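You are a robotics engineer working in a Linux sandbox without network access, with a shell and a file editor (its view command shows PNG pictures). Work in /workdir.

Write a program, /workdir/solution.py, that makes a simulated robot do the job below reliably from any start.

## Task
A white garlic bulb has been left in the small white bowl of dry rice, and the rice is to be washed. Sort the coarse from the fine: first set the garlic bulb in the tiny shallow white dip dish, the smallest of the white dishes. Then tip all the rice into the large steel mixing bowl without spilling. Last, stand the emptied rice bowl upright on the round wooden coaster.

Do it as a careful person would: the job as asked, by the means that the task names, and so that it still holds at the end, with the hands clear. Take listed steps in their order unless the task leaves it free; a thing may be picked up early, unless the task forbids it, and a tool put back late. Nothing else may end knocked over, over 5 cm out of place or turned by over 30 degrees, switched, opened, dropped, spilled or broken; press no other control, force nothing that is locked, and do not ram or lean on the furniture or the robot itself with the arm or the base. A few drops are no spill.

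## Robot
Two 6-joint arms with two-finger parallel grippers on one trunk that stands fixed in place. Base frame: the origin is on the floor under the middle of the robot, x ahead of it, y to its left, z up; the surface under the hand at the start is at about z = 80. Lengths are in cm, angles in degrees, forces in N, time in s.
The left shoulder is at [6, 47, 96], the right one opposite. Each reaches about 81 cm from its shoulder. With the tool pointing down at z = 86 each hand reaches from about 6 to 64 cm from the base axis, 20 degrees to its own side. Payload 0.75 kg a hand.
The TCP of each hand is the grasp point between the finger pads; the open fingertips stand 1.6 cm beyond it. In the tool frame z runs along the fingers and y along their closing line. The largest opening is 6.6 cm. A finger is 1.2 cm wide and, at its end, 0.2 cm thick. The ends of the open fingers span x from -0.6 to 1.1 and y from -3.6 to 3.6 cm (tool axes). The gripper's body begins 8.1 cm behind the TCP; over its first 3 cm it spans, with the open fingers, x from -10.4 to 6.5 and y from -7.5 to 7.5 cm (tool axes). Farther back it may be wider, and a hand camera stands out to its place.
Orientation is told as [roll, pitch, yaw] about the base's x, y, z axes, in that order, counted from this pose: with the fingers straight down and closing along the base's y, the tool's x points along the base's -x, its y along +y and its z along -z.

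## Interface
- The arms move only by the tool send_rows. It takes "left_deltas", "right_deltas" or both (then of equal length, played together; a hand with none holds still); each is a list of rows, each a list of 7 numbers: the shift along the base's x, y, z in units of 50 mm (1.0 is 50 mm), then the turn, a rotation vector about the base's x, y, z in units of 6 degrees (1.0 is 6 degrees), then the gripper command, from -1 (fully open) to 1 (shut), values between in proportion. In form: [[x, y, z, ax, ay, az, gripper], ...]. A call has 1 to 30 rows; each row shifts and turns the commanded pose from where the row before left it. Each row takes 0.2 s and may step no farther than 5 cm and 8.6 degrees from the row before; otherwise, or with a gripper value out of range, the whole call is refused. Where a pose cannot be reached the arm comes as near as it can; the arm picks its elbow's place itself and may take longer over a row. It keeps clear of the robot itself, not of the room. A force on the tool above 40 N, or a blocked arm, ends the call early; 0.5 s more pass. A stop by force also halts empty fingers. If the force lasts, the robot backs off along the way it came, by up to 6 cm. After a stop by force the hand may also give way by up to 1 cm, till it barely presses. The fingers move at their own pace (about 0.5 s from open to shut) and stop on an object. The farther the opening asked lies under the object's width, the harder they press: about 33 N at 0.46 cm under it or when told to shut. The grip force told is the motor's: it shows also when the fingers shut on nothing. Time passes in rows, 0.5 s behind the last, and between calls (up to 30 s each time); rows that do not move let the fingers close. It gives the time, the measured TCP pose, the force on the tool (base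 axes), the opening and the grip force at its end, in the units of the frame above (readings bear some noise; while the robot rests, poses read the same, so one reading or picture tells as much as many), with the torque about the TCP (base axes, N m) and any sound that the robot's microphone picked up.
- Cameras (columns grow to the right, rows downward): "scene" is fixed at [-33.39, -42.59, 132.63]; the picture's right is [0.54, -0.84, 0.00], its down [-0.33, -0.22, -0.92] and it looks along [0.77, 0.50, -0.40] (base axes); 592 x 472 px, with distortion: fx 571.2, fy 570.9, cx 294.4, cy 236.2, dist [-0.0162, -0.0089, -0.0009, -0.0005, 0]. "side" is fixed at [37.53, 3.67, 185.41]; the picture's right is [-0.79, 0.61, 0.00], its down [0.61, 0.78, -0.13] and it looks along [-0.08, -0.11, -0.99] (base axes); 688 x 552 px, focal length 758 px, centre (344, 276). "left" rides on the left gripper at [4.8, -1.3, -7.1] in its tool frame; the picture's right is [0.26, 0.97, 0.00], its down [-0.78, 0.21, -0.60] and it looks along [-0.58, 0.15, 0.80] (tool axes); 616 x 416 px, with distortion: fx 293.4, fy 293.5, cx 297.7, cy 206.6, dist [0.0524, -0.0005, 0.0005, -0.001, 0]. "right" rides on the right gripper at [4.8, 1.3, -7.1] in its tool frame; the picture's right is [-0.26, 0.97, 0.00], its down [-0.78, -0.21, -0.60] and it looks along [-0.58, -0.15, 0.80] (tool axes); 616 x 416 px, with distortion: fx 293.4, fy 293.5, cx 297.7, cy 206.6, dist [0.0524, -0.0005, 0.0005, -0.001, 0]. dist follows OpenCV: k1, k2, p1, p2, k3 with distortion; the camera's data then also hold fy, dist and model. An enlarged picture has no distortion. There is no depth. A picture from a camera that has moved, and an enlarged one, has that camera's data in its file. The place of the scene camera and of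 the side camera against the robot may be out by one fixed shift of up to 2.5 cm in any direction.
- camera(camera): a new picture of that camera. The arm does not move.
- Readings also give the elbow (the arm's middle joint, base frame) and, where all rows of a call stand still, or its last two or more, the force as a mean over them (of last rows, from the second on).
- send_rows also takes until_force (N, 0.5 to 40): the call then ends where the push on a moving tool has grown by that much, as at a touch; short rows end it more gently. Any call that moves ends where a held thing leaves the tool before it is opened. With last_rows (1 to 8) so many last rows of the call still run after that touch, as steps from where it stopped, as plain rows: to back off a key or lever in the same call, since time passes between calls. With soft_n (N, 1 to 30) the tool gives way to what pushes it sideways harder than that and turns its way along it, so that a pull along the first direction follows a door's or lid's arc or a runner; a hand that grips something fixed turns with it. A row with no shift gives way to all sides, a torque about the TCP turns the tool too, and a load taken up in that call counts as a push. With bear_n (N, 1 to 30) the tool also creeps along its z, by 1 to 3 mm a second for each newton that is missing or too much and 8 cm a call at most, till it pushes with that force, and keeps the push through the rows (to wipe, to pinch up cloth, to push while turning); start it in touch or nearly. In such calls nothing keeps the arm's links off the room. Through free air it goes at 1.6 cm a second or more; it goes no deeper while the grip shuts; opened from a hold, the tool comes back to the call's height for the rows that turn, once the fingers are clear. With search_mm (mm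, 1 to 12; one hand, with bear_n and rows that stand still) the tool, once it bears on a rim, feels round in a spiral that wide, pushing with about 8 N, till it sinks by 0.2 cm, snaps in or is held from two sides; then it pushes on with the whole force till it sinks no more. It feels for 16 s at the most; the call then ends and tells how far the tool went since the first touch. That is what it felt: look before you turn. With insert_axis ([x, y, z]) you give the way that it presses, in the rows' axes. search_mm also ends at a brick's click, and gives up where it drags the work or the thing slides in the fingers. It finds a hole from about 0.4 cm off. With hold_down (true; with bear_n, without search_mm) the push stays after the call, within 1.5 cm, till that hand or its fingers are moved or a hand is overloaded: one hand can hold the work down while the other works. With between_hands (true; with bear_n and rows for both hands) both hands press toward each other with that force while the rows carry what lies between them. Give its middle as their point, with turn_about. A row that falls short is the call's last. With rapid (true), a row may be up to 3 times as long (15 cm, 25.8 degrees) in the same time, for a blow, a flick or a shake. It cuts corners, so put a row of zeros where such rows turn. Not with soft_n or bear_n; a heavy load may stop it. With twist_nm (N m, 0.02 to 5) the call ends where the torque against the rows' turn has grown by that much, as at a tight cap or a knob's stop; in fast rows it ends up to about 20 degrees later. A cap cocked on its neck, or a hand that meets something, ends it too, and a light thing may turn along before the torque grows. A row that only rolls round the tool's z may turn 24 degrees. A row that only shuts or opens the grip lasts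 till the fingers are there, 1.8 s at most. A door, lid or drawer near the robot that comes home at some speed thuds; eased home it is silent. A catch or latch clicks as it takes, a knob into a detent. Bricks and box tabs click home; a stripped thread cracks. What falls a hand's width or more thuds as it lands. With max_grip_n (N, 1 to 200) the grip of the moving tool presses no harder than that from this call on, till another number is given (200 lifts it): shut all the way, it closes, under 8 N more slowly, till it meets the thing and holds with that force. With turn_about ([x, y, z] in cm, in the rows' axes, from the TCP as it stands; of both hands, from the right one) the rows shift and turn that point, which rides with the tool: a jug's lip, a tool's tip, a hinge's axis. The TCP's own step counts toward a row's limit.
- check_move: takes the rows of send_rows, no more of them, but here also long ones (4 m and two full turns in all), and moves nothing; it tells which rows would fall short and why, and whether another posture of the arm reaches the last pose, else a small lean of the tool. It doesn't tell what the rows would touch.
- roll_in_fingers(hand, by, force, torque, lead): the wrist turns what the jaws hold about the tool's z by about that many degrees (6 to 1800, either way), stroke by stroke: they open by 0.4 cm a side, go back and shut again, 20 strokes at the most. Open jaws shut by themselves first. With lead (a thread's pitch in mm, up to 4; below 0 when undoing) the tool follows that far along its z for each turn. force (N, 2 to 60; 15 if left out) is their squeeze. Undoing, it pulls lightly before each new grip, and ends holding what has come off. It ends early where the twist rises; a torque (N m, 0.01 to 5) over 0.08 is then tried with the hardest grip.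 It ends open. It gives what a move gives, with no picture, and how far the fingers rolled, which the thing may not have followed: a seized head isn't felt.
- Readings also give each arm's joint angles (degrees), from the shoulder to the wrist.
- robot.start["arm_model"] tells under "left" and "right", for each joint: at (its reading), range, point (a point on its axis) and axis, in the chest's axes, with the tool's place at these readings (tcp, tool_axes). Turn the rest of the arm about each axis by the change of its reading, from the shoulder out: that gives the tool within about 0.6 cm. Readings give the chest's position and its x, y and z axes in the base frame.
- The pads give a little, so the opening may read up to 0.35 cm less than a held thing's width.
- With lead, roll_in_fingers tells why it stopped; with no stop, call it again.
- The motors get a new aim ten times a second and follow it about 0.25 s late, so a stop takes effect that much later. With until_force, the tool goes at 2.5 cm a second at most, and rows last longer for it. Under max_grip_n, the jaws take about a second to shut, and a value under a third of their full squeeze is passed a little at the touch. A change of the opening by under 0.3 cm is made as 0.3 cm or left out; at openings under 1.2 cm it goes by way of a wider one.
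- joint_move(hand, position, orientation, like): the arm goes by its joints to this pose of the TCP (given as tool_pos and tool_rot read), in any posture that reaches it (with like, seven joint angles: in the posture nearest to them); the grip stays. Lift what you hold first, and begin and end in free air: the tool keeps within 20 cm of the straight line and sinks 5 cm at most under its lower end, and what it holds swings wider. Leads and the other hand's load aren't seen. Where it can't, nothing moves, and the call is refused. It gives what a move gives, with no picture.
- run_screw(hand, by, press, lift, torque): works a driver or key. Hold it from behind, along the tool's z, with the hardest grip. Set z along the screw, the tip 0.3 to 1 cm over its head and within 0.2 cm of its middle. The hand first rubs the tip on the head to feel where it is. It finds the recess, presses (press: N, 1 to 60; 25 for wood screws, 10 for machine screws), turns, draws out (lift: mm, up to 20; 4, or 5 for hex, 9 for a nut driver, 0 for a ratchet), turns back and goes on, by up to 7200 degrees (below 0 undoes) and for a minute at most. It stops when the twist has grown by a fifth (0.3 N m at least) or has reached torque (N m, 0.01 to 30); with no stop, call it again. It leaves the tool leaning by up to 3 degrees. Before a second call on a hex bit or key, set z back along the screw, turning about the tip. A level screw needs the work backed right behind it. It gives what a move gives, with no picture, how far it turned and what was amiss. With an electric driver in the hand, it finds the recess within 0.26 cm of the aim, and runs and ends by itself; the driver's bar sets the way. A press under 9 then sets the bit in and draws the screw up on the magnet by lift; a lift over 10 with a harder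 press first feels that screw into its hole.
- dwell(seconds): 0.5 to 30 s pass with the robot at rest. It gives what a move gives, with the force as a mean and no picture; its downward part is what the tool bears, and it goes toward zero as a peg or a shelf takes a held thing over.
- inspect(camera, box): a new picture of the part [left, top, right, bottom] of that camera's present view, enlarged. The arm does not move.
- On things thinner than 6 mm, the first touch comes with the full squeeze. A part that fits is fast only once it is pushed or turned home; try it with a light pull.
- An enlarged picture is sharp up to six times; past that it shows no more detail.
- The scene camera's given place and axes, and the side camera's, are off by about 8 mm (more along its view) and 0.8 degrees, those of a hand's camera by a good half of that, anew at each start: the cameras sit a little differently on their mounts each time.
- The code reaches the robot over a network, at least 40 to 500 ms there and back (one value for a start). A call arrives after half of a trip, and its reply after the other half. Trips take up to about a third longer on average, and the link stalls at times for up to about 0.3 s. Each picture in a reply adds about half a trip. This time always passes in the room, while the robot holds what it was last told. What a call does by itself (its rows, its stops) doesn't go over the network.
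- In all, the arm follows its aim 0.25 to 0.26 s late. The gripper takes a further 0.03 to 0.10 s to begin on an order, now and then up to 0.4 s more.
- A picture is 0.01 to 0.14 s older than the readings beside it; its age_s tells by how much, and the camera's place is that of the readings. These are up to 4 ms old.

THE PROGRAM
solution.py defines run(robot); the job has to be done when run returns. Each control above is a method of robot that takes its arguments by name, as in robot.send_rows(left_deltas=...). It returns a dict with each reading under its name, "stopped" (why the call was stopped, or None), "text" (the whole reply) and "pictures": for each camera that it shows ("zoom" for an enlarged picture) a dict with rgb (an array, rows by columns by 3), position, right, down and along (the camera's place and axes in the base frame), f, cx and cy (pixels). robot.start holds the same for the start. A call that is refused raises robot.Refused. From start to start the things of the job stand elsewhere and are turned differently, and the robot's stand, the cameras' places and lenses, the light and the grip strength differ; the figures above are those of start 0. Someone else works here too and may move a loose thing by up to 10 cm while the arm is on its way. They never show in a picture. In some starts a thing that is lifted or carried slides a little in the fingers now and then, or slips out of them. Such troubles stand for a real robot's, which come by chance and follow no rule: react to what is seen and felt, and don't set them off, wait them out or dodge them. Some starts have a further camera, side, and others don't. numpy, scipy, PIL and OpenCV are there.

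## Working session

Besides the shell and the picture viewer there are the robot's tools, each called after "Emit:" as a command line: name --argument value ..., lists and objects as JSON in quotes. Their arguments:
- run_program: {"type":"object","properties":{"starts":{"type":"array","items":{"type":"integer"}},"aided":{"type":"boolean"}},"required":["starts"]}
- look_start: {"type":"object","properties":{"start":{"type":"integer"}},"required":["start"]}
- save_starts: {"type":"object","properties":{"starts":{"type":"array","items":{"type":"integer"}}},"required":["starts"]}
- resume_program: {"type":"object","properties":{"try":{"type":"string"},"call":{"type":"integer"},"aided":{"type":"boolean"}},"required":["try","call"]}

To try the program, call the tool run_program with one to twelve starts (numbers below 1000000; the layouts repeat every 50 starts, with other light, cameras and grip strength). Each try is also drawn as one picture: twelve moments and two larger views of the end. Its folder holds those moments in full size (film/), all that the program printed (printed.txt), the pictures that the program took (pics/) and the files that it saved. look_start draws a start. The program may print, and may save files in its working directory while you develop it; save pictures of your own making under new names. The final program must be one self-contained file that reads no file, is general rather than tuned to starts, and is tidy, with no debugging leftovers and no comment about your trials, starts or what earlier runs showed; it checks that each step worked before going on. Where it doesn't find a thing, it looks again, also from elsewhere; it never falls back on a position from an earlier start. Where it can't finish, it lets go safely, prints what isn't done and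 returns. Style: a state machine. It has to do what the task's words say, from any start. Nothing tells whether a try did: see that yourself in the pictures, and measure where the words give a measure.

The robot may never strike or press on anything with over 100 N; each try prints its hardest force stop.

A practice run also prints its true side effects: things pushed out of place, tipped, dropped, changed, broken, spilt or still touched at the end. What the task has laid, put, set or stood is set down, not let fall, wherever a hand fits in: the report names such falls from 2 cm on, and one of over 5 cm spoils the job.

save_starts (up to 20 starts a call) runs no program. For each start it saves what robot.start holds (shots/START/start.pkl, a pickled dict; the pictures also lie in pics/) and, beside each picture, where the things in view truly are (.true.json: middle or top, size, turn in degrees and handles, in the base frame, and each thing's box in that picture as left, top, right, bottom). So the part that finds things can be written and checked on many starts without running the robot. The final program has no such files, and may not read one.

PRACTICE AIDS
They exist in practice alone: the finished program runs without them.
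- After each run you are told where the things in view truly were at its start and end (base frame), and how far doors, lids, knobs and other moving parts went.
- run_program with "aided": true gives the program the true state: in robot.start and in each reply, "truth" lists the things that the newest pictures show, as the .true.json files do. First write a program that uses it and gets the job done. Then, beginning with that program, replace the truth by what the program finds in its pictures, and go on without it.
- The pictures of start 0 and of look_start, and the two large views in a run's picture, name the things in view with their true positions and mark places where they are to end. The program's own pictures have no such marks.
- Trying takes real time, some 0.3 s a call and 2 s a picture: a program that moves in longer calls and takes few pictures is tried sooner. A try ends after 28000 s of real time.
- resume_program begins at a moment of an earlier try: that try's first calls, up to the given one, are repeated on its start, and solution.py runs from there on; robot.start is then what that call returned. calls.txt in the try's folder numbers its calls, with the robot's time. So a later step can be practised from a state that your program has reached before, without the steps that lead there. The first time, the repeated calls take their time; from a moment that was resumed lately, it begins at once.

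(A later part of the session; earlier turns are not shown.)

Emit:
run_program --starts '[39,6,14,16,23,26,44,4,46,9,45,29]' --aided true

```text
start 39: the program ran to its end; ended at 279 s after 129 calls; force stops 0; side effects: spilled 3 ml or g; something was spilt; picture: runs/018_start39/film.png
truly, at the start (base frame, cm): garlic bulb middle [40.0, -17.0, 83.3], turned -90.0 degrees; dip dish middle [27.6, -5.4, 81.5], turned -79.0 degrees; small rice bowl middle [40.0, -17.0, 82.8], turned -90.0 degrees; steel mixing bowl middle [38.0, 21.0, 86.2], turned -90.0 degrees; round wooden coaster middle [47.0, -5.0, 80.7], turned -90.0 degrees; tomato middle [55.2, 3.8, 82.6]; tomato middle [55.6, 13.7, 82.6]; induction plate heat dial middle [56.4, -31.0, 83.7], turned to 210.0 degrees (shut 210.0, open 0.0)
truly, at the end (base frame, cm): garlic bulb middle [28.0, -4.9, 83.5], turned -73.0 degrees; dip dish middle [27.6, -5.4, 81.5], turned -79.0 degrees; small rice bowl middle [46.6, -4.9, 84.2], turned -101.0 degrees; steel mixing bowl middle [38.0, 21.0, 86.2], turned -90.0 degrees; round wooden coaster middle [47.0, -5.0, 80.7], turned -90.0 degrees; dial middle [55.0, -56.0, 84.8], turned to 0.0 degrees (shut 0.0, open 355.0); leek middle [51.1, 63.6, 82.9], turned -90.0 degrees; pepper mill's head middle [65.0, -60.0, 94.7], turned to 0.0 degrees (shut 0.0, open 360.0); bamboo chopping board middle [40.4, 69.5, 80.9], turned -90.0 degrees; ginger root middle [53.5, -48.0, 81.1], turned -10.0 degrees; kitchen timer middle [55.0, -56.0, 81.7], turned -100.0 degrees
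truly, parts that move: induction plate heat dial turns from 210 (shut) to 0 (open) degrees: 210 at the start, 210 to 210 on the way, 210 at the end; dial turns from 0 (shut) to 355 (open) degrees: 0 at the start, 0 to 0 on the way, 0 at the end; pepper mill's head turns from 0 (shut) to 360 (open) degrees: 0 at the start, 0 to 0 on the way, 0 at the end; kitchen scale tare button slides from 0 (shut) to 2 (open) mm: -0 at the start, -0 to -0 on the way, -0 at the end
The rice bowl has slid in the fingers; taking it anew.
Done.

start 6: the program ran to its end; ended at 266 s after 128 calls; force stops 0; side effects: none; picture: runs/018_start6/film.png
truly, at the start (base frame, cm): garlic bulb middle [45.0, -17.0, 83.3], turned -90.0 degrees; dip dish middle [32.4, -4.8, 81.5], turned 163.0 degrees; small rice bowl middle [45.0, -17.0, 82.8], turned -90.0 degrees; steel mixing bowl middle [41.4, 25.3, 86.2], turned 90.0 degrees; round wooden coaster middle [48.1, -1.9, 80.7], turned 175.0 degrees
truly, at the end (base frame, cm): garlic bulb middle [33.0, -4.5, 83.4], turned -60.0 degrees; dip dish middle [32.4, -4.8, 81.5], turned 163.0 degrees; small rice bowl middle [48.7, -1.5, 84.2], turned -37.0 degrees; steel mixing bowl middle [41.4, 25.3, 86.2], turned 90.0 degrees; round wooden coaster middle [48.1, -1.9, 80.7], turned 175.0 degrees; bamboo chopping board middle [45.4, 69.5, 80.9], turned -90.0 degrees; leek middle [56.1, 63.6, 82.9], turned -90.0 degrees; dial middle [60.0, -56.0, 84.8], turned to 0.0 degrees (shut 0.0, open 355.0)
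truly, parts that move: induction plate heat dial turns from 210 (shut) to 0 (open) degrees: 210 at the start, 210 to 210 on the way, 210 at the end; kitchen scale tare button slides from 0 (shut) to 2 (open) mm: -0 at the start, -0 to -0 on the way, -0 at the end; top drawer slides from 0 (shut) to 475 (open) mm: 0 at the start, 0 to 0 on the way, 0 at the end; left pan cupboard door turns from 0 (shut) to 108 (open) degrees: 0 at the start, 0 to 0 on the way, -0 at the end; second drawer slides from 0 (shut) to 475 (open) mm: 0 at the start, 0 to 0 on the way, 0 at the end; dial turns from 0 (shut) to 355 (open) degrees: 0 at the start, 0 to 0 on the way, 0 at the end
The rice bowl has slid in the fingers; taking it anew.
Done.

start 14: the program ran to its end; ended at 251 s after 117 calls; force stops 0; side effects: none; picture: runs/018_start14/film.png
truly, at the start (base frame, cm): garlic bulb middle [40.0, -22.0, 83.3], turned -90.0 degrees; dip dish middle [33.5, -5.8, 81.5], turned 42.0 degrees; small rice bowl middle [40.0, -22.0, 82.8], turned -90.0 degrees; steel mixing bowl middle [36.4, 21.0, 86.2], turned -89.0 degrees; round wooden coaster middle [47.0, -10.0, 80.7], turned -90.0 degrees; scrap of leek skin middle [24.0, 62.3, 80.1], turned -85.0 degrees; leek middle [51.1, 58.6, 82.9], turned -90.0 degrees; bamboo chopping board middle [40.4, 64.5, 80.9], turned -90.0 degrees
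truly, at the end (base frame, cm): garlic bulb middle [33.8, -5.6, 83.4], turned -64.0 degrees; dip dish middle [33.5, -5.8, 81.5], turned 42.0 degrees; small rice bowl middle [46.5, -10.1, 84.2], turned -57.0 degrees; steel mixing bowl middle [36.4, 21.0, 86.2], turned -89.0 degrees; round wooden coaster middle [47.0, -10.0, 80.7], turned -90.0 degrees; bamboo chopping board middle [40.4, 64.5, 80.9], turned -90.0 degrees; leek middle [51.1, 58.6, 82.9], turned -90.0 degrees; dial middle [55.0, -61.0, 84.8], turned to 0.0 degrees (shut 0.0, open 355.0); ginger root middle [53.5, -53.0, 81.1], turned -10.0 degrees; pepper mill's head middle [65.0, -65.0, 94.7], turned to 0.0 degrees (shut 0.0, open 360.0); kitchen timer middle [55.0, -61.0, 81.7], turned -100.0 degrees; induction plate heat dial middle [56.4, -36.0, 83.7], turned to 210.0 degrees (shut 210.0, open 0.0)
truly, parts that move: induction plate heat dial turns from 210 (shut) to 0 (open) degrees: 210 at the start, 210 to 210 on the way, 210 at the end; pepper mill's head turns from 0 (shut) to 360 (open) degrees: 0 at the start, 0 to 0 on the way, 0 at the end; kitchen scale tare button slides from 0 (shut) to 2 (open) mm: -0 at the start, -0 to -0 on the way, -0 at the end; top drawer slides from 0 (shut) to 475 (open) mm: 0 at the start, 0 to 0 on the way, 0 at the end; second drawer slides from 0 (shut) to 475 (open) mm: 0 at the start, 0 to 0 on the way, 0 at the end; dial turns from 0 (shut) to 355 (open) degrees: 0 at the start, 0 to 0 on the way, 0 at the end
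take_bowl: the right arm fell short: stopped in row 6 (right hand): the held thing left the tool; the commanded pose is now the measured one
Done.

start 16: the program ran to its end; ended at 227 s after 97 calls; force stops 0; side effects: none; picture: runs/018_start16/film.png
truly, at the start (base frame, cm): garlic bulb middle [40.0, -27.0, 83.3], turned -90.0 degrees; dip dish middle [27.1, -10.3, 81.5], turned -101.0 degrees; small rice bowl middle [40.0, -27.0, 82.8], turned -90.0 degrees; steel mixing bowl middle [33.8, 10.9, 86.2], turned -85.0 degrees; round wooden coaster middle [47.0, -15.0, 80.7], turned -90.0 degrees; bamboo chopping board middle [40.4, 59.5, 80.9], turned -90.0 degrees; leek middle [51.1, 53.6, 82.9], turned -90.0 degrees; induction plate heat dial middle [56.3, -41.0, 83.7], turned to 210.0 degrees (shut 210.0, open 0.0)
truly, at the end (base frame, cm): garlic bulb middle [27.0, -10.6, 83.4], turned 175.0 degrees; dip dish middle [27.1, -10.3, 81.5], turned -101.0 degrees; small rice bowl middle [47.3, -14.6, 84.2], turned -59.0 degrees; steel mixing bowl middle [33.8, 10.9, 86.2], turned -85.0 degrees; round wooden coaster middle [47.0, -15.0, 80.7], turned -90.0 degrees; bamboo chopping board middle [40.4, 59.5, 80.9], turned -90.0 degrees; leek middle [51.1, 53.6, 82.9], turned -90.0 degrees; induction plate heat dial middle [56.3, -41.0, 83.7], turned to 210.0 degrees (shut 210.0, open 0.0); dial middle [55.0, -66.0, 84.8], turned to 0.0 degrees (shut 0.0, open 355.0); glass wok lid middle [34.8, 78.0, 83.9], turned -90.0 degrees; ginger root middle [53.5, -58.0, 81.1], turned -10.0 degrees
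truly, parts that move: induction plate heat dial turns from 210 (shut) to 0 (open) degrees: 210 at the start, 210 to 210 on the way, 210 at the end; kitchen scale tare button slides from 0 (shut) to 2 (open) mm: -0 at the start, -0 to -0 on the way, -0 at the end; top drawer slides from 0 (shut) to 475 (open) mm: 0 at the start, 0 to 0 on the way, 0 at the end; second drawer slides from 0 (shut) to 475 (open) mm: 0 at the start, 0 to 0 on the way, 0 at the end; left pan cupboard door turns from 0 (shut) to 108 (open) degrees: 0 at the start, 0 to 0 on the way, 0 at the end; dial turns from 0 (shut) to 355 (open) degrees: 0 at the start, 0 to 0 on the way, 0 at the end
Done.

start 23: the program ran to its end; ended at 288 s after 127 calls; force stops 0; side effects: none; picture: runs/018_start23/film.png
truly, at the start (base frame, cm): garlic bulb middle [40.0, -22.0, 83.3], turned -90.0 degrees; dip dish middle [29.6, -6.0, 81.5], turned -169.0 degrees; small rice bowl middle [40.0, -22.0, 82.8], turned -90.0 degrees; steel mixing bowl middle [37.1, 22.0, 86.2], turned 178.0 degrees; round wooden coaster middle [47.0, -10.0, 80.7], turned -90.0 degrees; scrap of leek skin middle [24.0, 62.3, 80.1], turned -85.0 degrees; leek middle [51.1, 58.6, 82.9], turned -90.0 degrees; bamboo chopping board middle [40.4, 64.5, 80.9], turned -90.0 degrees
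truly, at the end (base frame, cm): garlic bulb middle [30.0, -5.7, 83.4], turned -74.0 degrees; dip dish middle [29.6, -6.0, 81.5], turned -169.0 degrees; small rice bowl middle [47.5, -10.0, 84.2], turned -111.0 degrees; steel mixing bowl middle [37.1, 22.0, 86.2], turned 178.0 degrees; round wooden coaster middle [47.0, -10.0, 80.7], turned -90.0 degrees; bamboo chopping board middle [40.4, 64.5, 80.9], turned -90.0 degrees; leek middle [51.1, 58.6, 82.9], turned -90.0 degrees; dial middle [55.0, -61.0, 84.8], turned to 0.0 degrees (shut 0.0, open 355.0); ginger root middle [53.5, -53.0, 81.1], turned -10.0 degrees; pepper mill's head middle [65.0, -65.0, 94.7], turned to 0.0 degrees (shut 0.0, open 360.0); induction plate heat dial middle [56.4, -36.0, 83.7], turned to 210.0 degrees (shut 210.0, open 0.0); kitchen timer middle [55.0, -61.0, 81.7], turned -100.0 degrees
truly, parts that move: induction plate heat dial turns from 210 (shut) to 0 (open) degrees: 210 at the start, 210 to 210 on the way, 210 at the end; pepper mill's head turns from 0 (shut) to 360 (open) degrees: 0 at the start, 0 to 0 on the way, 0 at the end; kitchen scale tare button slides from 0 (shut) to 2 (open) mm: -0 at the start, -0 to -0 on the way, -0 at the end; top drawer slides from 0 (shut) to 475 (open) mm: 0 at the start, 0 to 0 on the way, 0 at the end; left pan cupboard door turns from 0 (shut) to 108 (open) degrees: 0 at the start, 0 to 0 on the way, 0 at the end; dial turns from 0 (shut) to 355 (open) degrees: 0 at the start, 0 to 0 on the way, 0 at the end
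The rice bowl has slid in the fingers; taking it anew.
Done.

start 26: the program ran to its end; ended at 210 s after 96 calls; force stops 0; side effects: none; picture: runs/018_start26/film.png
truly, at the start (base frame, cm): garlic bulb middle [45.0, -17.0, 83.3], turned -90.0 degrees; dip dish middle [37.0, -3.8, 81.5], turned 21.0 degrees; small rice bowl middle [45.0, -17.0, 82.8], turned -90.0 degrees; steel mixing bowl middle [41.2, 24.2, 86.2], turned -90.0 degrees; round wooden coaster middle [52.0, -5.0, 80.7], turned -90.0 degrees; scrap of leek skin middle [29.0, 67.3, 80.1], turned -85.0 degrees
truly, at the end (base frame, cm): garlic bulb middle [37.3, -3.3, 83.4], turned -84.0 degrees; dip dish middle [37.0, -3.8, 81.5], turned 21.0 degrees; small rice bowl middle [52.6, -4.2, 84.2], turned -78.0 degrees; steel mixing bowl middle [41.2, 24.2, 86.2], turned -90.0 degrees; round wooden coaster middle [52.0, -5.0, 80.7], turned -90.0 degrees; bamboo chopping board middle [45.4, 69.5, 80.9], turned -90.0 degrees; leek middle [56.1, 63.6, 82.9], turned -90.0 degrees; dial middle [60.0, -56.0, 84.8], turned to 0.0 degrees (shut 0.0, open 355.0)
truly, parts that move: induction plate heat dial turns from 210 (shut) to 0 (open) degrees: 210 at the start, 210 to 210 on the way, 210 at the end; kitchen scale tare button slides from 0 (shut) to 2 (open) mm: -0 at the start, -0 to -0 on the way, -0 at the end; top drawer slides from 0 (shut) to 475 (open) mm: 0 at the start, 0 to 0 on the way, 0 at the end; left pan cupboard door turns from 0 (shut) to 108 (open) degrees: 0 at the start, 0 to 0 on the way, 0 at the end; second drawer slides from 0 (shut) to 475 (open) mm: 0 at the start, 0 to 0 on the way, 0 at the end; dial turns from 0 (shut) to 355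 (open) degrees: 0 at the start, 0 to 0 on the way, 0 at the end
Done.

start 44: the program ran to its end; ended at 221 s after 93 calls; force stops 0; side effects: none; picture: runs/018_start44/film.png
truly, at the start (base frame, cm): garlic bulb middle [40.0, -17.0, 83.3], turned -90.0 degrees; dip dish middle [28.2, -0.4, 81.5], turned -164.0 degrees; small rice bowl middle [40.0, -17.0, 82.8], turned -90.0 degrees; steel mixing bowl middle [38.0, 21.0, 86.2], turned -90.0 degrees; round wooden coaster middle [47.0, -5.0, 80.7], turned -90.0 degrees; leek middle [51.1, 63.6, 82.9], turned -90.0 degrees; scrap of leek skin middle [24.0, 67.3, 80.1], turned -85.0 degrees; bamboo chopping board middle [40.4, 69.5, 80.9], turned -90.0 degrees; induction plate heat dial middle [56.4, -31.0, 83.7], turned to 210.0 degrees (shut 210.0, open 0.0)
truly, at the end (base frame, cm): garlic bulb middle [28.4, -0.4, 83.4], turned -114.0 degrees; dip dish middle [28.2, -0.4, 81.5], turned -164.0 degrees; small rice bowl middle [47.3, -5.1, 84.2], turned -78.0 degrees; steel mixing bowl middle [38.0, 21.0, 86.2], turned -90.0 degrees; round wooden coaster middle [47.0, -5.0, 80.7], turned -90.0 degrees; leek middle [51.1, 63.6, 82.9], turned -90.0 degrees; bamboo chopping board middle [40.4, 69.5, 80.9], turned -90.0 degrees; dial middle [55.0, -56.0, 84.8], turned to 0.0 degrees (shut 0.0, open 355.0); pepper mill's head middle [65.0, -60.0, 94.7], turned to 0.0 degrees (shut 0.0, open 360.0); ginger root middle [53.5, -48.0, 81.1], turned -10.0 degrees; kitchen timer middle [55.0, -56.0, 81.7], turned -100.0 degrees
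truly, parts that move: induction plate heat dial turns from 210 (shut) to 0 (open) degrees: 210 at the start, 210 to 210 on the way, 210 at the end; dial turns from 0 (shut) to 355 (open) degrees: 0 at the start, 0 to 0 on the way, 0 at the end; pepper mill's head turns from 0 (shut) to 360 (open) degrees: 0 at the start, 0 to 0 on the way, 0 at the end; kitchen scale tare button slides from 0 (shut) to 2 (open) mm: -0 at the start, -0 to -0 on the way, -0 at the end; top drawer slides from 0 (shut) to 475 (open) mm: 0 at the start, 0 to 0 on the way, 0 at the end; left pan cupboard door turns from 0 (shut) to 108 (open) degrees: 0 at the start, 0 to 0 on the way, 0 at the end; second drawer slides from 0 (shut) to 475 (open) mm: 0 at the start, 0 to 0 on the way, 0 at the end
Done.

start 4: the program ran to its end; ended at 206 s after 95 calls; force stops 0; side effects: none; picture: runs/018_start4/film.png
truly, at the start (base frame, cm): garlic bulb middle [45.0, -27.0, 83.3], turned -90.0 degrees; dip dish middle [35.4, -8.4, 81.5], turned -51.0 degrees; small rice bowl middle [45.0, -27.0, 82.8], turned -90.0 degrees; steel mixing bowl middle [40.2, 17.1, 86.2], turned -89.0 degrees; round wooden coaster middle [52.0, -15.0, 80.7], turned -90.0 degrees; scrap of leek skin middle [29.0, 57.3, 80.1], turned -85.0 degrees; bamboo chopping board middle [45.4, 59.5, 80.9], turned -90.0 degrees; leek middle [56.1, 53.6, 82.9], turned -90.0 degrees
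truly, at the end (base frame, cm): garlic bulb middle [35.8, -8.3, 83.4], turned -82.0 degrees; dip dish middle [35.4, -8.4, 81.5], turned -51.0 degrees; small rice bowl middle [52.1, -15.0, 84.2], turned -37.0 degrees; steel mixing bowl middle [40.2, 17.1, 86.2], turned -89.0 degrees; round wooden coaster middle [52.0, -15.0, 80.7], turned -90.0 degrees; bamboo chopping board middle [45.4, 59.5, 80.9], turned -90.0 degrees; leek middle [56.1, 53.6, 82.9], turned -90.0 degrees
truly, parts that move: induction plate heat dial turns from 210 (shut) to 0 (open) degrees: 210 at the start, 210 to 210 on the way, 210 at the end; kitchen scale tare button slides from 0 (shut) to 2 (open) mm: -0 at the start, -0 to -0 on the way, -0 at the end; top drawer slides from 0 (shut) to 475 (open) mm: 0 at the start, 0 to 0 on the way, 0 at the end; dial turns from 0 (shut) to 355 (open) degrees: 0 at the start, 0 to 0 on the way, 0 at the end; second drawer slides from 0 (shut) to 475 (open) mm: 0 at the start, 0 to 0 on the way, 0 at the end
Done.

start 46: the program ran to its end; ended at 266 s after 100 calls; force stops 0; side effects: none; picture: runs/018_start46/film.png
truly, at the start (base frame, cm): garlic bulb middle [40.0, -12.0, 83.3], turned -90.0 degrees; dip dish middle [32.9, 3.8, 81.5], turned -28.0 degrees; small rice bowl middle [40.0, -12.0, 82.8], turned -90.0 degrees; steel mixing bowl middle [38.0, 26.0, 86.2], turned -90.0 degrees; round wooden coaster middle [47.0, 0.0, 80.7], turned -90.0 degrees; dial middle [55.0, -51.0, 84.8], turned to 0.0 degrees (shut 0.0, open 355.0); pepper mill's head middle [65.0, -55.0, 94.7], turned to 0.0 degrees (shut 0.0, open 360.0); ginger root middle [53.5, -43.0, 81.1], turned -10.0 degrees; kitchen timer middle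 [55.0, -51.0, 81.7], turned -100.0 degrees; small sauce bowl middle [54.5, -62.0, 82.5], turned -120.0 degrees
truly, at the end (base frame, cm): garlic bulb middle [33.2, 4.1, 83.4], turned -91.0 degrees; dip dish middle [32.8, 3.9, 81.5], turned -28.0 degrees; small rice bowl middle [47.4, -0.9, 84.2], turned -68.0 degrees; steel mixing bowl middle [38.0, 26.0, 86.2], turned -90.0 degrees; round wooden coaster middle [47.0, 0.0, 80.7], turned -90.0 degrees; dial middle [55.0, -51.0, 84.8], turned to 0.0 degrees (shut 0.0, open 355.0); pepper mill's head middle [65.0, -55.0, 94.7], turned to 0.0 degrees (shut 0.0, open 360.0); leek middle [51.1, 68.6, 82.9], turned -90.0 degrees; kitchen timer middle [55.0, -51.0, 81.7], turned -100.0 degrees; ginger root middle [53.5, -43.0, 81.1], turned -10.0 degrees; small sauce bowl middle [54.5, -62.0, 82.5], turned -120.0 degrees; bamboo chopping board middle [40.4, 74.5, 80.9], turned -90.0 degrees
truly, parts that move: dial turns from 0 (shut) to 355 (open) degrees: 0 at the start, 0 to 0 on the way, 0 at the end; pepper mill's head turns from 0 (shut) to 360 (open) degrees: 0 at the start, 0 to 0 on the way, 0 at the end; induction plate heat dial turns from 210 (shut) to 0 (open) degrees: 210 at the start, 210 to 210 on the way, 210 at the end; kitchen scale tare button slides from 0 (shut) to 2 (open) mm: -0 at the start, -0 to -0 on the way, -0 at the end; top drawer slides from 0 (shut) to 475 (open) mm: 0 at the start, 0 to 0 on the way, 0 at the end; left pan cupboard door turns from 0 (shut) to 108 (open) degrees: 0 at the start, 0 to 0 on the way, 0 at the end; second drawer slides from 0 (shut) to 475 (open) mm: 0 at the start, 0 to 0 on the way, 0 at the end
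Done.

start 9: the program ran to its end; ended at 202 s after 95 calls; force stops 0; side effects: none; picture: runs/018_start9/film.png
truly, at the start (base frame, cm): garlic bulb middle [45.0, -17.0, 83.3], turned -90.0 degrees; dip dish middle [36.4, -3.0, 81.5], turned -144.0 degrees; small rice bowl middle [45.0, -17.0, 82.8], turned -90.0 degrees; steel mixing bowl middle [43.0, 21.0, 86.2], turned -90.0 degrees; round wooden coaster middle [52.0, -5.0, 80.7], turned -90.0 degrees; scrap of leek skin middle [29.0, 67.3, 80.1], turned -85.0 degrees
truly, at the end (base frame, cm): garlic bulb middle [36.8, -3.0, 83.4], turned -91.0 degrees; dip dish middle [36.4, -3.0, 81.5], turned -145.0 degrees; small rice bowl middle [51.2, -4.6, 84.2], turned -71.0 degrees; steel mixing bowl middle [43.0, 21.0, 86.2], turned -90.0 degrees; round wooden coaster middle [52.0, -5.0, 80.7], turned -90.0 degrees; bamboo chopping board middle [45.4, 69.5, 80.9], turned -90.0 degrees; leek middle [56.1, 63.6, 82.9], turned -90.0 degrees; dial middle [60.0, -56.0, 84.8], turned to 0.0 degrees (shut 0.0, open 355.0)
truly, parts that move: induction plate heat dial turns from 210 (shut) to 0 (open) degrees: 210 at the start, 210 to 210 on the way, 210 at the end; kitchen scale tare button slides from 0 (shut) to 2 (open) mm: -0 at the start, -0 to -0 on the way, -0 at the end; top drawer slides from 0 (shut) to 475 (open) mm: 0 at the start, 0 to 0 on the way, 0 at the end; left pan cupboard door turns from 0 (shut) to 108 (open) degrees: 0 at the start, 0 to 0 on the way, 0 at the end; second drawer slides from 0 (shut) to 475 (open) mm: 0 at the start, 0 to 0 on the way, 0 at the end; dial turns from 0 (shut) to 355 (open) degrees: 0 at the start, 0 to 0 on the way, 0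 at the end
Done.

start 45: the program ran to its end; ended at 251 s after 108 calls; force stops 0; side effects: none; picture: runs/018_start45/film.png
truly, at the start (base frame, cm): garlic bulb middle [45.0, -7.0, 83.3], turned -90.0 degrees; dip dish middle [35.0, 11.4, 81.5], turned -84.0 degrees; small rice bowl middle [45.0, -7.0, 82.8], turned -90.0 degrees; steel mixing bowl middle [39.8, 32.3, 86.2], turned 91.0 degrees; round wooden coaster middle [52.0, 5.0, 80.7], turned -90.0 degrees; dial middle [60.0, -46.0, 84.8], turned to 0.0 degrees (shut 0.0, open 355.0)
truly, at the end (base frame, cm): garlic bulb middle [35.5, 11.7, 83.7], turned -76.0 degrees; dip dish middle [35.0, 11.4, 81.5], turned -84.0 degrees; small rice bowl middle [52.7, 4.3, 84.2], turned -68.0 degrees; steel mixing bowl middle [39.8, 32.3, 86.2], turned 91.0 degrees; round wooden coaster middle [52.0, 5.0, 80.7], turned -90.0 degrees; dial middle [60.0, -46.0, 84.8], turned to 0.0 degrees (shut 0.0, open 355.0)
truly, parts that move: dial turns from 0 (shut) to 355 (open) degrees: 0 at the start, 0 to 0 on the way, 0 at the end; induction plate heat dial turns from 210 (shut) to 0 (open) degrees: 210 at the start, 210 to 210 on the way, 210 at the end; top drawer slides from 0 (shut) to 475 (open) mm: 0 at the start, 0 to 0 on the way, 0 at the end; kitchen scale tare button slides from 0 (shut) to 2 (open) mm: -0 at the start, -0 to -0 on the way, -0 at the end; left pan cupboard door turns from 0 (shut) to 108 (open) degrees: 0 at the start, 0 to 0 on the way, 0 at the end; second drawer slides from 0 (shut) to 475 (open) mm: 0 at the start, 0 to 0 on the way, 0 at the end
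Done.

start 29: the program ran to its end; ended at 218 s after 95 calls; force stops 0; side effects: none; picture: runs/018_start29/film.png
truly, at the start (base frame, cm): garlic bulb middle [40.0, -22.0, 83.3], turned -90.0 degrees; dip dish middle [28.1, 0.2, 81.5], turned -152.0 degrees; small rice bowl middle [40.0, -22.0, 82.8], turned -90.0 degrees; steel mixing bowl middle [33.0, 21.4, 86.2], turned -93.0 degrees; round wooden coaster middle [47.0, -10.0, 80.7], turned -90.0 degrees; scrap of leek skin middle [24.0, 62.3, 80.1], turned -85.0 degrees; leek middle [51.1, 58.6, 82.9], turned -90.0 degrees; bamboo chopping board middle [40.4, 64.5, 80.9], turned -90.0 degrees
truly, at the end (base frame, cm): garlic bulb middle [28.4, 0.8, 83.6], turned -67.0 degrees; dip dish middle [28.1, 0.2, 81.5], turned -152.0 degrees; small rice bowl middle [47.0, -9.5, 84.2], turned -73.0 degrees; steel mixing bowl middle [33.0, 21.4, 86.2], turned -93.0 degrees; round wooden coaster middle [47.0, -10.0, 80.7], turned -90.0 degrees; bamboo chopping board middle [40.4, 64.5, 80.9], turned -90.0 degrees; leek middle [51.1, 58.6, 82.9], turned -90.0 degrees; dial middle [55.0, -61.0, 84.8], turned to 0.0 degrees (shut 0.0, open 355.0); ginger root middle [53.5, -53.0, 81.1], turned -10.0 degrees; pepper mill's head middle [65.0, -65.0, 94.7], turned to 0.0 degrees (shut 0.0, open 360.0); kitchen timer middle [55.0, -61.0, 81.7], turned -100.0 degrees
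truly, parts that move: induction plate heat dial turns from 210 (shut) to 0 (open) degrees: 210 at the start, 210 to 210 on the way, 210 at the end; pepper mill's head turns from 0 (shut) to 360 (open) degrees: 0 at the start, 0 to 0 on the way, 0 at the end; kitchen scale tare button slides from 0 (shut) to 2 (open) mm: -0 at the start, -0 to -0 on the way, -0 at the end; top drawer slides from 0 (shut) to 475 (open) mm: 0 at the start, 0 to 0 on the way, 0 at the end; second drawer slides from 0 (shut) to 475 (open) mm: 0 at the start, 0 to 0 on the way, 0 at the end; left pan cupboard door turns from 0 (shut) to 108 (open) degrees: 0 at the start, 0 to 0 on the way, 0 at the end; dial turns from 0 (shut) to 355 (open) degrees: 0 at the start, 0 to 0 on the way, 0 at the end
Done.
```

```bash
cd /workdir; ls; ls runs | tail -20; wc -l src/*.py; cat runs/018_start39/notes.txt | head -150
```

```text
__pycache__
dev
pics
runs
shots
solution.py
src
start0
017_start23
017_start26
017_start32
017_start39
017_start44
017_start46
017_start6
017_start9
018_start14
018_start16
018_start23
018_start26
018_start29
018_start39
018_start4
018_start44
018_start45
018_start46
018_start6
018_start9
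   35 src/p0_head.py
  160 src/p1_geom.py
  249 src/p2_view.py
  164 src/p3_find.py
  196 src/p4_hand.py
  138 src/p5_plan.py
  389 src/p6_job.py
 1331 total
       truth g[40.0, -17.0, 83.3] t0 f80.7 d[27.6, -5.4, 81.5] t0 f80.0 b[40.0, -17.0, 82.8] t0 f80.0 s[38.0, 21.0, 86.2] t0 f80.0 c[47.0, -5.0, 80.7] t0 f80.0
STATE survey
  #1 6.60 l 30 [29.87, 50.34, 116.53] [-1.1, -0.3, 0.1] F [11.2, 1.5, 11.1] w 6.59 0.00 
  #2 7.40 l 1 [29.87, 50.34, 116.52] [-1.1, -0.3, 0.1] F [10.7, 0.6, 9.3] w 6.59 0.00  err [-0.1  0.3  0.5] 1.1 sag [ 0.1 -0.4 -0.5]
  #3 10.80 r 14 [28.78, -33.15, 112.24] [0.4, -0.3, -0.2] F [9.0, 6.8, 8.1] w 6.59 0.00  err [-0.2 -0.1  0.2] 0.5 sag [ 0.3  0.  -0.2]
  #5 13.40 r 9 [34.19, -20.72, 106.3] [-0.6, 0.8, 0.2] F [-9.1, -10.8, -6.7] w 6.59 0.00  err [ 0.2  0.3 -0.7] 1.0 sag [-0.1 -0.1  0.5]
  #7 16.60 r 12 [28.98, -9.0, 108.78] [-0.3, -0.1, 0.0] F [-9.1, -17.2, -11.7] w 6.59 0.00  err [-0.   0.  -0.2] 0.3 sag [-0.1 -0.1  0.7]
  #9 21.80 r 19 [29.74, -50.31, 116.95] [0.7, -0.9, 0.0] F [11.1, 0.7, 8.4] w 6.59 0.00  err [-0.3 -0.3  1. ] 1.1 sag [ 0.2  0.3 -0.3]
  #10 24.40 l 10 [28.97, 32.93, 111.75] [0.8, 0.3, -0.1] F [-7.2, 4.2, -6.1] w 6.59 0.10  err [-0.  -0.1 -0.2] 0.9 sag [ 0.1 -0.3 -0.3]
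  #12 27.00 l 9 [33.66, 20.95, 106.64] [0.4, -0.3, 0.1] F [-9.7, 10.2, -5.5] w 6.59 0.00  err [-0.3 -0.1 -0.4] 0.5 sag [ 0.3 -0.   0.1]
  #14 30.20 l 12 [29.1, 8.88, 108.77] [-0.1, -0.4, -0.2] F [-8.9, 18.0, -10.7] w 6.59 0.10  err [ 0.1 -0.1 -0.2] 0.5 sag [ 0.1 -0.   0.3]
mount right [ 0.5   0.37 -0.18]
mount left [ 0.24 -0.09 -0.28]
STATE search
     sight steel bowl [38.  21.4 80. ]
     sight coaster [46.8 -4.6 80. ]
     sight rice bowl [ 40.17 -16.54  80.  ]
     sight dip dish [27.82 -4.94 80.  ]
  #16 39.20 l 19 [29.51, 50.07, 116.94] [-3.2, 2.7, 1.8] F [12.3, 1.1, 8.1] w 6.59 0.20  err [-0.   0.3  0.8] 1.4 sag [ 0.1 -0.3 -0.5]
STATE review
  #17 43.90 r 20 [26.51, -7.64, 100.02] [-2.4, 2.0, 57.2] F [-3.1, -9.9, -1.0] w 6.59 0.00  err [-0.2  0.1 -0.9] 1.0 sag [ 0.2 -0.   0.6]
  #18 look r True tool [ 26.38  -6.99 100.15] shift [-0.13  0.65  0.13] tilt [2.29 1.88 4.77]
     sight dip dish [27.81 -4.96 80.  ]
     garlic_in dip dish None
STATE seek_garlic
  #19 46.70 r 9 [38.52, -18.95, 101.09] [-3.1, -0.7, 37.1] F [12.1, 12.2, 4.0] w 6.59 0.00  err [ 0.1 -0.1  0.2] 0.2 sag [0.2 0.1 0.4]
  #20 look r True tool [ 38.5  -18.25 101.16] shift [-0.02  0.7   0.07] tilt [2.49 0.85 4.74]
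     sight rice bowl [ 40.18 -16.53  80.  ]
     garlic_in rice bowl [ 40.1 -16.4  80. ]
STATE take_garlic
  #21 49.00 r 6 [40.32, -17.2, 96.46] [-2.7, 0.9, 35.1] F [-12.5, -11.4, -3.5] w 6.59 0.00  err [-0.2 -0.2 -0.5] 0.3 sag [0.5 0.2 0.8]
  #22 look r True tool [ 40.31 -16.52  96.57] shift [-0.01  0.68  0.11] tilt [2.61 0.85 4.5 ]
  #23 52.00 r 10 [40.38, -17.03, 89.02] [-2.4, 1.1, 35.2] F [3.3, 1.9, 5.9] w 6.59 0.10  err [-0.1 -0.1  0.1] 0.4 sag [0.6 0.1 0.7]
  #24 look r True tool [ 40.38 -16.41  89.11] shift [-0.    0.62  0.09] tilt [2.53 0.76 3.98]
  #25 54.90 r 9 [40.35, -16.76, 85.95] [-2.5, 1.0, 36.1] F [1.4, 0.4, 5.2] w 6.59 0.00  err [-0.1  0.1 -0. ] 0.1 sag [ 0.7 -0.   0.8]
  #26 57.30 r 9 [40.36, -16.99, 83.91] [-2.6, 1.0, 36.2] F [-0.2, 0.1, 5.0] w 6.59 0.10  err [-0.1 -0.1 -0. ] 0.3 sag [ 0.8 -0.1  0.8]
       truth g[40.1, -16.7, 83.9] t8 f80.8
  #27 59.70 r 5 [40.39, -17.1, 83.83] [-2.4, 1.2, 36.0] F [-3.2, -2.6, 2.6] w 5.33 15.30 
  #28 62.10 r 9 [40.81, -16.87, 87.15] [-2.3, 1.1, 35.9] F [-0.5, -0.1, -9.2] w 5.31 14.80  err [ 0.3  0.  -0. ] 0.2 sag [0.6 0.2 0.8]
       truth g[40.6, -16.6, 87.2] t12 f83.9
  #29 64.00 r 6 [40.26, -16.75, 86.13] [-2.4, 0.5, 35.9] F [2.6, 1.9, 5.5] w 5.31 15.00  err [-0.2  0.1  0. ] 0.5 sag [ 0.7 -0.1  0.8]
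       truth g[40.1, -16.4, 86.1] t12 f82.8
  #30 66.00 r 7 [40.52, -17.01, 85.15] [-2.5, 1.1, 35.9] F [1.7, 2.2, 4.4] w 5.31 14.70  err [ 0.  -0.1  0. ] 0.2 sag [0.7 0.  0.8]
       truth g[40.3, -16.7, 85.1] t12 f81.8
  #31 67.40 r 3 [40.52, -17.04, 85.11] [-2.5, 1.2, 35.9] F [-3.1, -1.7, 4.0] w 6.10 0.00 
       truth g[40.2, -17.0, 84.1] t9 f81.1
  #32 69.20 r 6 [40.46, -16.92, 84.48] [-2.6, 1.2, 36.1] F [2.2, 1.3, 5.0] w 6.10 0.00  err [-0. -0.  0.] 0.3 sag [0.8 0.  0.7]
  #33 71.20 r 5 [40.46, -16.93, 84.41] [-2.6, 1.1, 36.1] F [2.2, 1.5, 4.6] w 5.45 12.80 
  #34 74.50 r 13 [40.64, -16.61, 90.9] [-2.5, 0.9, 36.4] F [-1.4, -0.5, -8.2] w 5.45 11.80  err [ 0.2  0.3 -0. ] 0.4 sag [ 0.4 -0.1  0.7]
       truth g[40.3, -16.6, 90.6] t9 f87.5
STATE put_garlic
  #35 look r True tool [ 40.66 -15.99  91.02] shift [0.02 0.62 0.12] tilt [2.58 0.79 4.12]
  #36 78.90 r 17 [26.12, -5.25, 91.56] [-2.1, 2.1, 55.6] F [-6.2, -16.4, -2.5] w 5.33 13.50  err [ 0.1 -0.  -0.1] 0.4 sag [0.4 0.  0.9]
       truth g[25.7, -5.1, 91.2] t8 f88.2
  #37 look r True tool [26.01 -4.66 91.73] shift [-0.11  0.59  0.17] tilt [2.25 1.79 4.22]
     sight dip dish [27.8  -4.99 80.  ]
  #38 81.80 r 9 [27.96, -5.45, 87.51] [-2.6, 1.0, 55.9] F [2.0, 6.8, 4.0] w 5.33 13.60  err [-0.2 -0.2 -0.4] 0.2 sag [ 0.7 -0.   1.2]
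       truth g[27.6, -5.3, 87.1] t10 f84.1
  #39 look r True tool [27.9  -4.87 87.67] shift [-0.06  0.58  0.16] tilt [2.17 1.58 4.  ]
  #40 84.40 r 8 [28.15, -5.26, 85.36] [-2.6, 0.6, 56.0] F [0.9, 3.0, 5.7] w 5.33 14.20  err [ 0.1 -0.1  0.5] 0.4 sag [0.7 0.1 0.8]
       truth g[27.8, -5.1, 85.0] t10 f81.9
  #41 86.60 r 8 [28.15, -5.24, 83.89] [-2.6, 1.0, 56.1] F [2.0, 2.1, 6.6] w 5.33 13.80  err [ 0.1 -0.1 -0. ] 0.2 sag [0.7 0.2 0.8]
       truth g[27.8, -5.1, 83.6] t9 f80.6
  #42 88.00 r 3 [28.06, -5.24, 83.73] [-2.4, 1.3, 55.9] F [-2.4, -1.5, 3.3] w 5.94 0.10 
  #43 90.20 r 8 [28.15, -4.96, 86.72] [-2.2, 1.2, 55.5] F [-0.1, -1.0, -8.1] w 5.94 0.10  err [ 0.1  0.3 -0. ] 0.5 sag [0.5 0.1 0.8]
  #44 92.90 r 10 [28.01, -5.12, 96.96] [-2.4, 1.2, 55.6] F [-0.7, -1.0, -7.6] w 5.94 0.10  err [-0.1  0.1  0.1] 0.3 sag [0.5 0.  0.7]
  #45 94.10 r 3 [28.06, -5.13, 97.02] [-2.5, 1.1, 55.8] F [-0.5, -1.5, -7.4] w 6.59 0.10 
STATE review
  #46 95.90 r 6 [26.78, -7.62, 100.97] [-2.3, 1.2, 58.8] F [8.0, 16.4, 1.6] w 6.59 0.00  err [0.1 0.2 0.1] 0.3 sag [ 0.3 -0.   0.5]
  #47 look r True tool [ 26.68  -6.98 101.12] shift [-0.1   0.64  0.15] tilt [2.26 1.81 4.83]
     sight dip dish [27.82 -4.96 80.  ]
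     garlic_in dip dish [28.2 -4.5 80. ]
  #48 98.70 r 9 [38.45, -19.14, 100.85] [-3.0, -0.8, 37.2] F [12.1, 12.5, 4.1] w 6.59 0.10  err [ 0.1 -0.3 -0. ] 0.4 sag [0.4 0.2 0.5]
  #49 look r True tool [ 38.43 -18.45 100.94] shift [-0.02  0.69  0.09] tilt [2.48 0.83 4.7 ]
     sight rice bowl [ 40.18 -16.54  80.  ]
     rice_area rice bowl 31.97
STATE take_bowl
     plan_grip 4.34 right lean -35.00 [ 34.66 -17.52  85.15]
  #50 101.20 r 3 [38.44, -19.17, 100.87] [-3.0, -0.8, 37.2] F [7.6, 7.3, -0.1] w 3.21 0.00 
  #51 107.00 r 26 [33.64, -26.99, 97.56] [-14.1, -31.1, 103.9] F [11.4, 4.5, 1.3] w 3.21 0.00  err [-0.   0.   0.6] 0.8 sag [ 0.5  0.2 -0.1]
  #52 look r True tool [ 34.19 -26.54  98.11] shift [0.55 0.45 0.55] tilt [ 2.2  -3.11  2.34]
  #53 110.00 r 10 [33.3, -22.48, 90.1] [-9.2, -32.7, 102.9] F [-0.1, -2.0, 5.2] w 3.21 0.10  err [-0.3 -0.1 -0.5] 0.9 sag [0.7 0.2 0.4]
  #54 look r True tool [ 33.97 -22.14  90.57] shift [0.67 0.34 0.47] tilt [ 2.02 -3.12  1.71]
  #55 113.20 r 11 [33.84, -19.22, 86.52] [-10.2, -33.2, 104.1] F [-9.1, -6.8, 3.4] w 3.21 0.00  err [ 0.   0.1 -0.2] 0.2 sag [0.7 0.  0.5]
  #56 115.50 r 8 [33.93, -17.91, 84.6] [-10.2, -33.2, 104.1] F [-8.2, -7.1, 4.6] w 3.21 0.00  err [-0.1 -0.  -0.1] 0.2 sag [0.7 0.  0.6]
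  #57 116.90 r 3 [34.09, -17.83, 84.67] [-11.0, -33.3, 104.6] F [-3.8, -4.0, 3.7] w 1.30 0.00 
  #58 118.30 r 3 [34.1, -17.84, 84.65] [-10.8, -33.1, 104.5] F [-7.9, -5.7, 2.8] w 0.27 32.60 
       truth b[40.0, -17.3, 82.9] t2 f79.8
  #59 121.10 r 11 [34.06, -17.76, 87.76] [-10.9, -33.1, 104.9] F [-0.3, -1.3, -12.9] w 0.28 33.20  err [0.1 0.1 0.1] 0.6 sag [ 0.6 -0.   0.5]
       truth b[39.9, -17.1, 86.0] t2 f83.0
     measure_grip 0.10
  #60 look r True tool [ 34.77 -17.48  88.2 ] shift [0.71 0.28 0.44] tilt [ 1.87 -2.99  1.52]
  #61 125.40 r 15 [31.2, -20.53, 100.39] [-10.5, -33.3, 104.5] F [0.9, 1.4, -11.5] w 0.25 33.00  err [ 0.2 -0.1  0.2] 0.1 sag [0.5 0.1 0.3]
       truth b[36.8, -18.6, 96.8] t10 f92.7
     measure_grip 1.24
  #62 look r True tool [ 31.66 -20.01 100.95] shift [0.46 0.52 0.56] tilt [ 2.71 -2.8   2.47]
STATE put_back
  #63 127.90 r 7 [31.09, -20.46, 101.39] [-15.3, -23.1, 104.5] F [1.3, -0.2, -8.3] w 0.25 33.10  err [-0.   0.1  0.1] 0.4 sag [0.4 0.  0.3]
       truth b[36.9, -19.3, 98.0] t1 f95.1
  #64 131.90 r 17 [33.74, -18.15, 88.81] [-14.8, -23.1, 104.2] F [1.4, 0.4, 5.1] w 0.25 33.00  err [-0.3 -0.2 -0.5] 0.8 sag [ 0.8 -0.   0.8]
       truth b[39.8, -17.4, 85.3] t1 f82.3
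     measure_grip 1.36
  #65 look r True tool [ 34.25 -17.78  89.19] shift [0.51 0.37 0.38] tilt [ 1.64 -2.04  2.35]
  #66 134.10 r 6 [34.08, -17.84, 88.1] [-16.4, -25.4, 106.0] F [1.7, 1.6, 4.4] w 0.25 32.90  err [ 0.  -0.1 -0. ] 0.6 sag [0.8 0.  0.8]
       truth b[40.3, -16.9, 84.8] t2 f81.6
  #67 135.90 r 6 [34.0, -17.78, 87.25] [-16.1, -25.3, 105.2] F [1.4, -0.7, 5.1] w 0.25 32.90  err [-0.1  0.   0. ] 0.2 sag [0.9 0.  0.8]
       truth b[40.2, -17.0, 83.9] t2 f80.8
  #68 137.80 r 6 [34.03, -17.75, 86.86] [-16.1, -25.3, 105.1] F [2.3, 0.4, 4.8] w 0.25 33.30  err [-0.  0.  0.] 0.3 sag [0.9 0.  0.8]
       truth b[40.2, -17.0, 83.5] t2 f80.4
  #69 139.60 r 6 [33.98, -17.73, 86.53] [-16.1, -25.4, 105.3] F [2.6, 0.4, 4.2] w 0.25 33.50  err [-0.1  0.1  0.1] 0.3 sag [0.9 0.  0.8]
       truth b[40.2, -16.9, 83.1] t2 f80.0
  #70 141.40 r 6 [34.07, -17.66, 86.26] [-16.4, -25.5, 105.4] F [-0.1, 0.8, 6.5] w 0.25 32.70  err [0.  0.1 0.2] 0.4 sag [0.9 0.  0.8]
  #71 143.30 r 6 [34.04, -17.56, 86.14] [-16.8, -25.4, 105.9] F [-1.9, -1.5, 7.9] w 0.25 33.10  err [-0.   0.2  0.5] 0.6 sag [0.9 0.  0.8]
  #72 145.30 r 7 [34.12, -17.48, 86.1] [-17.2, -25.5, 106.1] F [0.0, 0.0, 12.0] w 0.25 33.00  err [0.1 0.3 0.8] 1.0 sag [0.9 0.  0.8]
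       truth b[40.5, -16.7, 83.1] t5 f79.6
  #73 147.10 r 5 [34.09, -17.51, 86.08] [-17.2, -25.3, 106.4] F [-5.4, -3.1, 0.9] w 0.25 33.20  err [-0. -0. -0.] 0.4 sag [0.9 0.  0.8]
     set_down [ 0.04  0.27 -0.04]
  #74 148.50 r 3 [34.23, -17.52, 86.07] [-17.6, -25.2, 106.4] F [3.3, 1.6, 2.8] w 3.25 0.00 
       truth b[40.7, -16.6, 82.8] t0 f80.0
  #75 150.90 r 9 [33.89, -19.09, 89.77] [-18.9, -25.2, 107.3] F [9.2, 7.8, -5.8] w 3.25 0.00  err [0.3 0.2 0.7] 1.2 sag [0.5 0.  0.1]
  #76 153.30 r 9 [32.01, -23.96, 96.75] [-17.6, -25.4, 106.3] F [-0.4, 2.6, -8.5] w 3.25 0.10  err [ 0.1 -0.1  0.1] 0.2 sag [ 0.4  0.2 -0.1]
  #77 154.70 r 3 [32.06, -23.99, 96.8] [-17.7, -25.2, 106.4] F [-0.8, -0.8, -7.8] w 6.59 0.00 
STATE review
  #78 159.80 r 22 [26.05, -7.33, 99.79] [0.8, 2.2, 59.7] F [-7.9, -15.0, -5.7] w 6.59 0.00  err [-0.1  0.2 -0.8] 0.6 sag [ 0.3 -0.   0.8]
  #79 look r True tool [25.95 -6.68 99.99] shift [-0.1   0.65  0.2 ] tilt [2.59 1.68 4.68]
     sight dip dish [27.82 -4.96 80.  ]
     garlic_in dip dish [28.2 -4.5 80. ]
  #80 162.80 r 9 [38.45, -19.06, 101.22] [-2.9, -0.7, 36.9] F [11.9, 10.8, 4.3] w 6.59 0.00  err [ 0.  -0.2  0.4] 0.4 sag [0.4 0.1 0.3]
  #81 look r True tool [ 38.43 -18.35 101.31] shift [-0.02  0.71  0.09] tilt [2.51 0.84 4.73]
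     sight rice bowl [ 40.92 -16.16  80.  ]
     rice_area rice bowl 26.25
STATE take_bowl
     plan_grip 4.31 right lean -35.00 [ 35.4  -17.14  85.15]
  #82 165.40 r 3 [38.44, -19.09, 101.24] [-2.9, -0.7, 36.9] F [8.2, 7.2, -0.3] w 3.21 0.10 
  #83 171.20 r 26 [34.41, -26.69, 97.34] [-14.0, -31.0, 103.7] F [12.9, 4.8, 1.2] w 3.21 0.00  err [ 0.  -0.1  0.4] 0.9 sag [ 0.4  0.2 -0.1]
  #84 look r True tool [ 34.98 -26.25  97.88] shift [0.57 0.44 0.54] tilt [ 2.17 -3.1   2.31]
  #85 174.20 r 10 [34.16, -22.08, 90.06] [-9.4, -33.1, 103.3] F [-9.3, -6.3, 1.2] w 3.21 0.00  err [-0.2 -0.  -0.5] 0.8 sag [0.6 0.1 0.4]
  #86 look r True tool [ 34.83 -21.73  90.53] shift [0.67 0.35 0.47] tilt [ 2.05 -3.13  1.67]
  #87 177.40 r 11 [34.46, -18.94, 86.62] [-10.2, -33.0, 104.0] F [-10.9, -6.8, 2.9] w 3.21 0.10  err [-0.1  0.  -0.1] 0.2 sag [0.7 0.  0.5]
  #88 179.80 r 9 [34.71, -17.54, 84.73] [-10.2, -32.9, 104.4] F [-7.2, -7.7, 3.9] w 3.21 0.20  err [-0.1 -0.1  0.1] 0.2 sag [0.8 0.  0.4]
  #89 181.20 r 3 [34.75, -17.43, 84.63] [-10.3, -33.2, 104.6] F [-7.3, -4.9, 2.5] w 1.30 0.00 
  #90 182.70 r 3 [34.8, -17.4, 84.66] [-10.4, -33.2, 104.7] F [-5.7, -5.0, 3.6] w 0.28 32.40 
  #91 185.50 r 11 [34.81, -17.36, 87.54] [-10.5, -33.2, 104.7] F [-1.3, 0.9, -12.3] w 0.28 33.50  err [ 0.   0.1 -0.1] 0.4 sag [ 0.7 -0.   0.6]
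       truth b[40.6, -16.7, 85.8] t1 f82.8
     measure_grip 0.12
  #92 look r True tool [ 35.5  -17.1   87.98] shift [0.69 0.26 0.44] tilt [ 1.88 -3.02  1.52]
  #93 189.90 r 16 [31.88, -19.98, 100.41] [-10.5, -33.3, 104.4] F [0.3, 2.3, -12.0] w 0.28 33.20  err [0.1 0.1 0.2] 0.2 sag [ 0.5 -0.   0.4]
       truth b[37.4, -19.0, 98.7] t2 f95.7
     measure_grip 0.10
  #94 look r True tool [ 32.35 -19.44 101.03] shift [0.47 0.54 0.62] tilt [ 2.68 -2.72  2.44]
```

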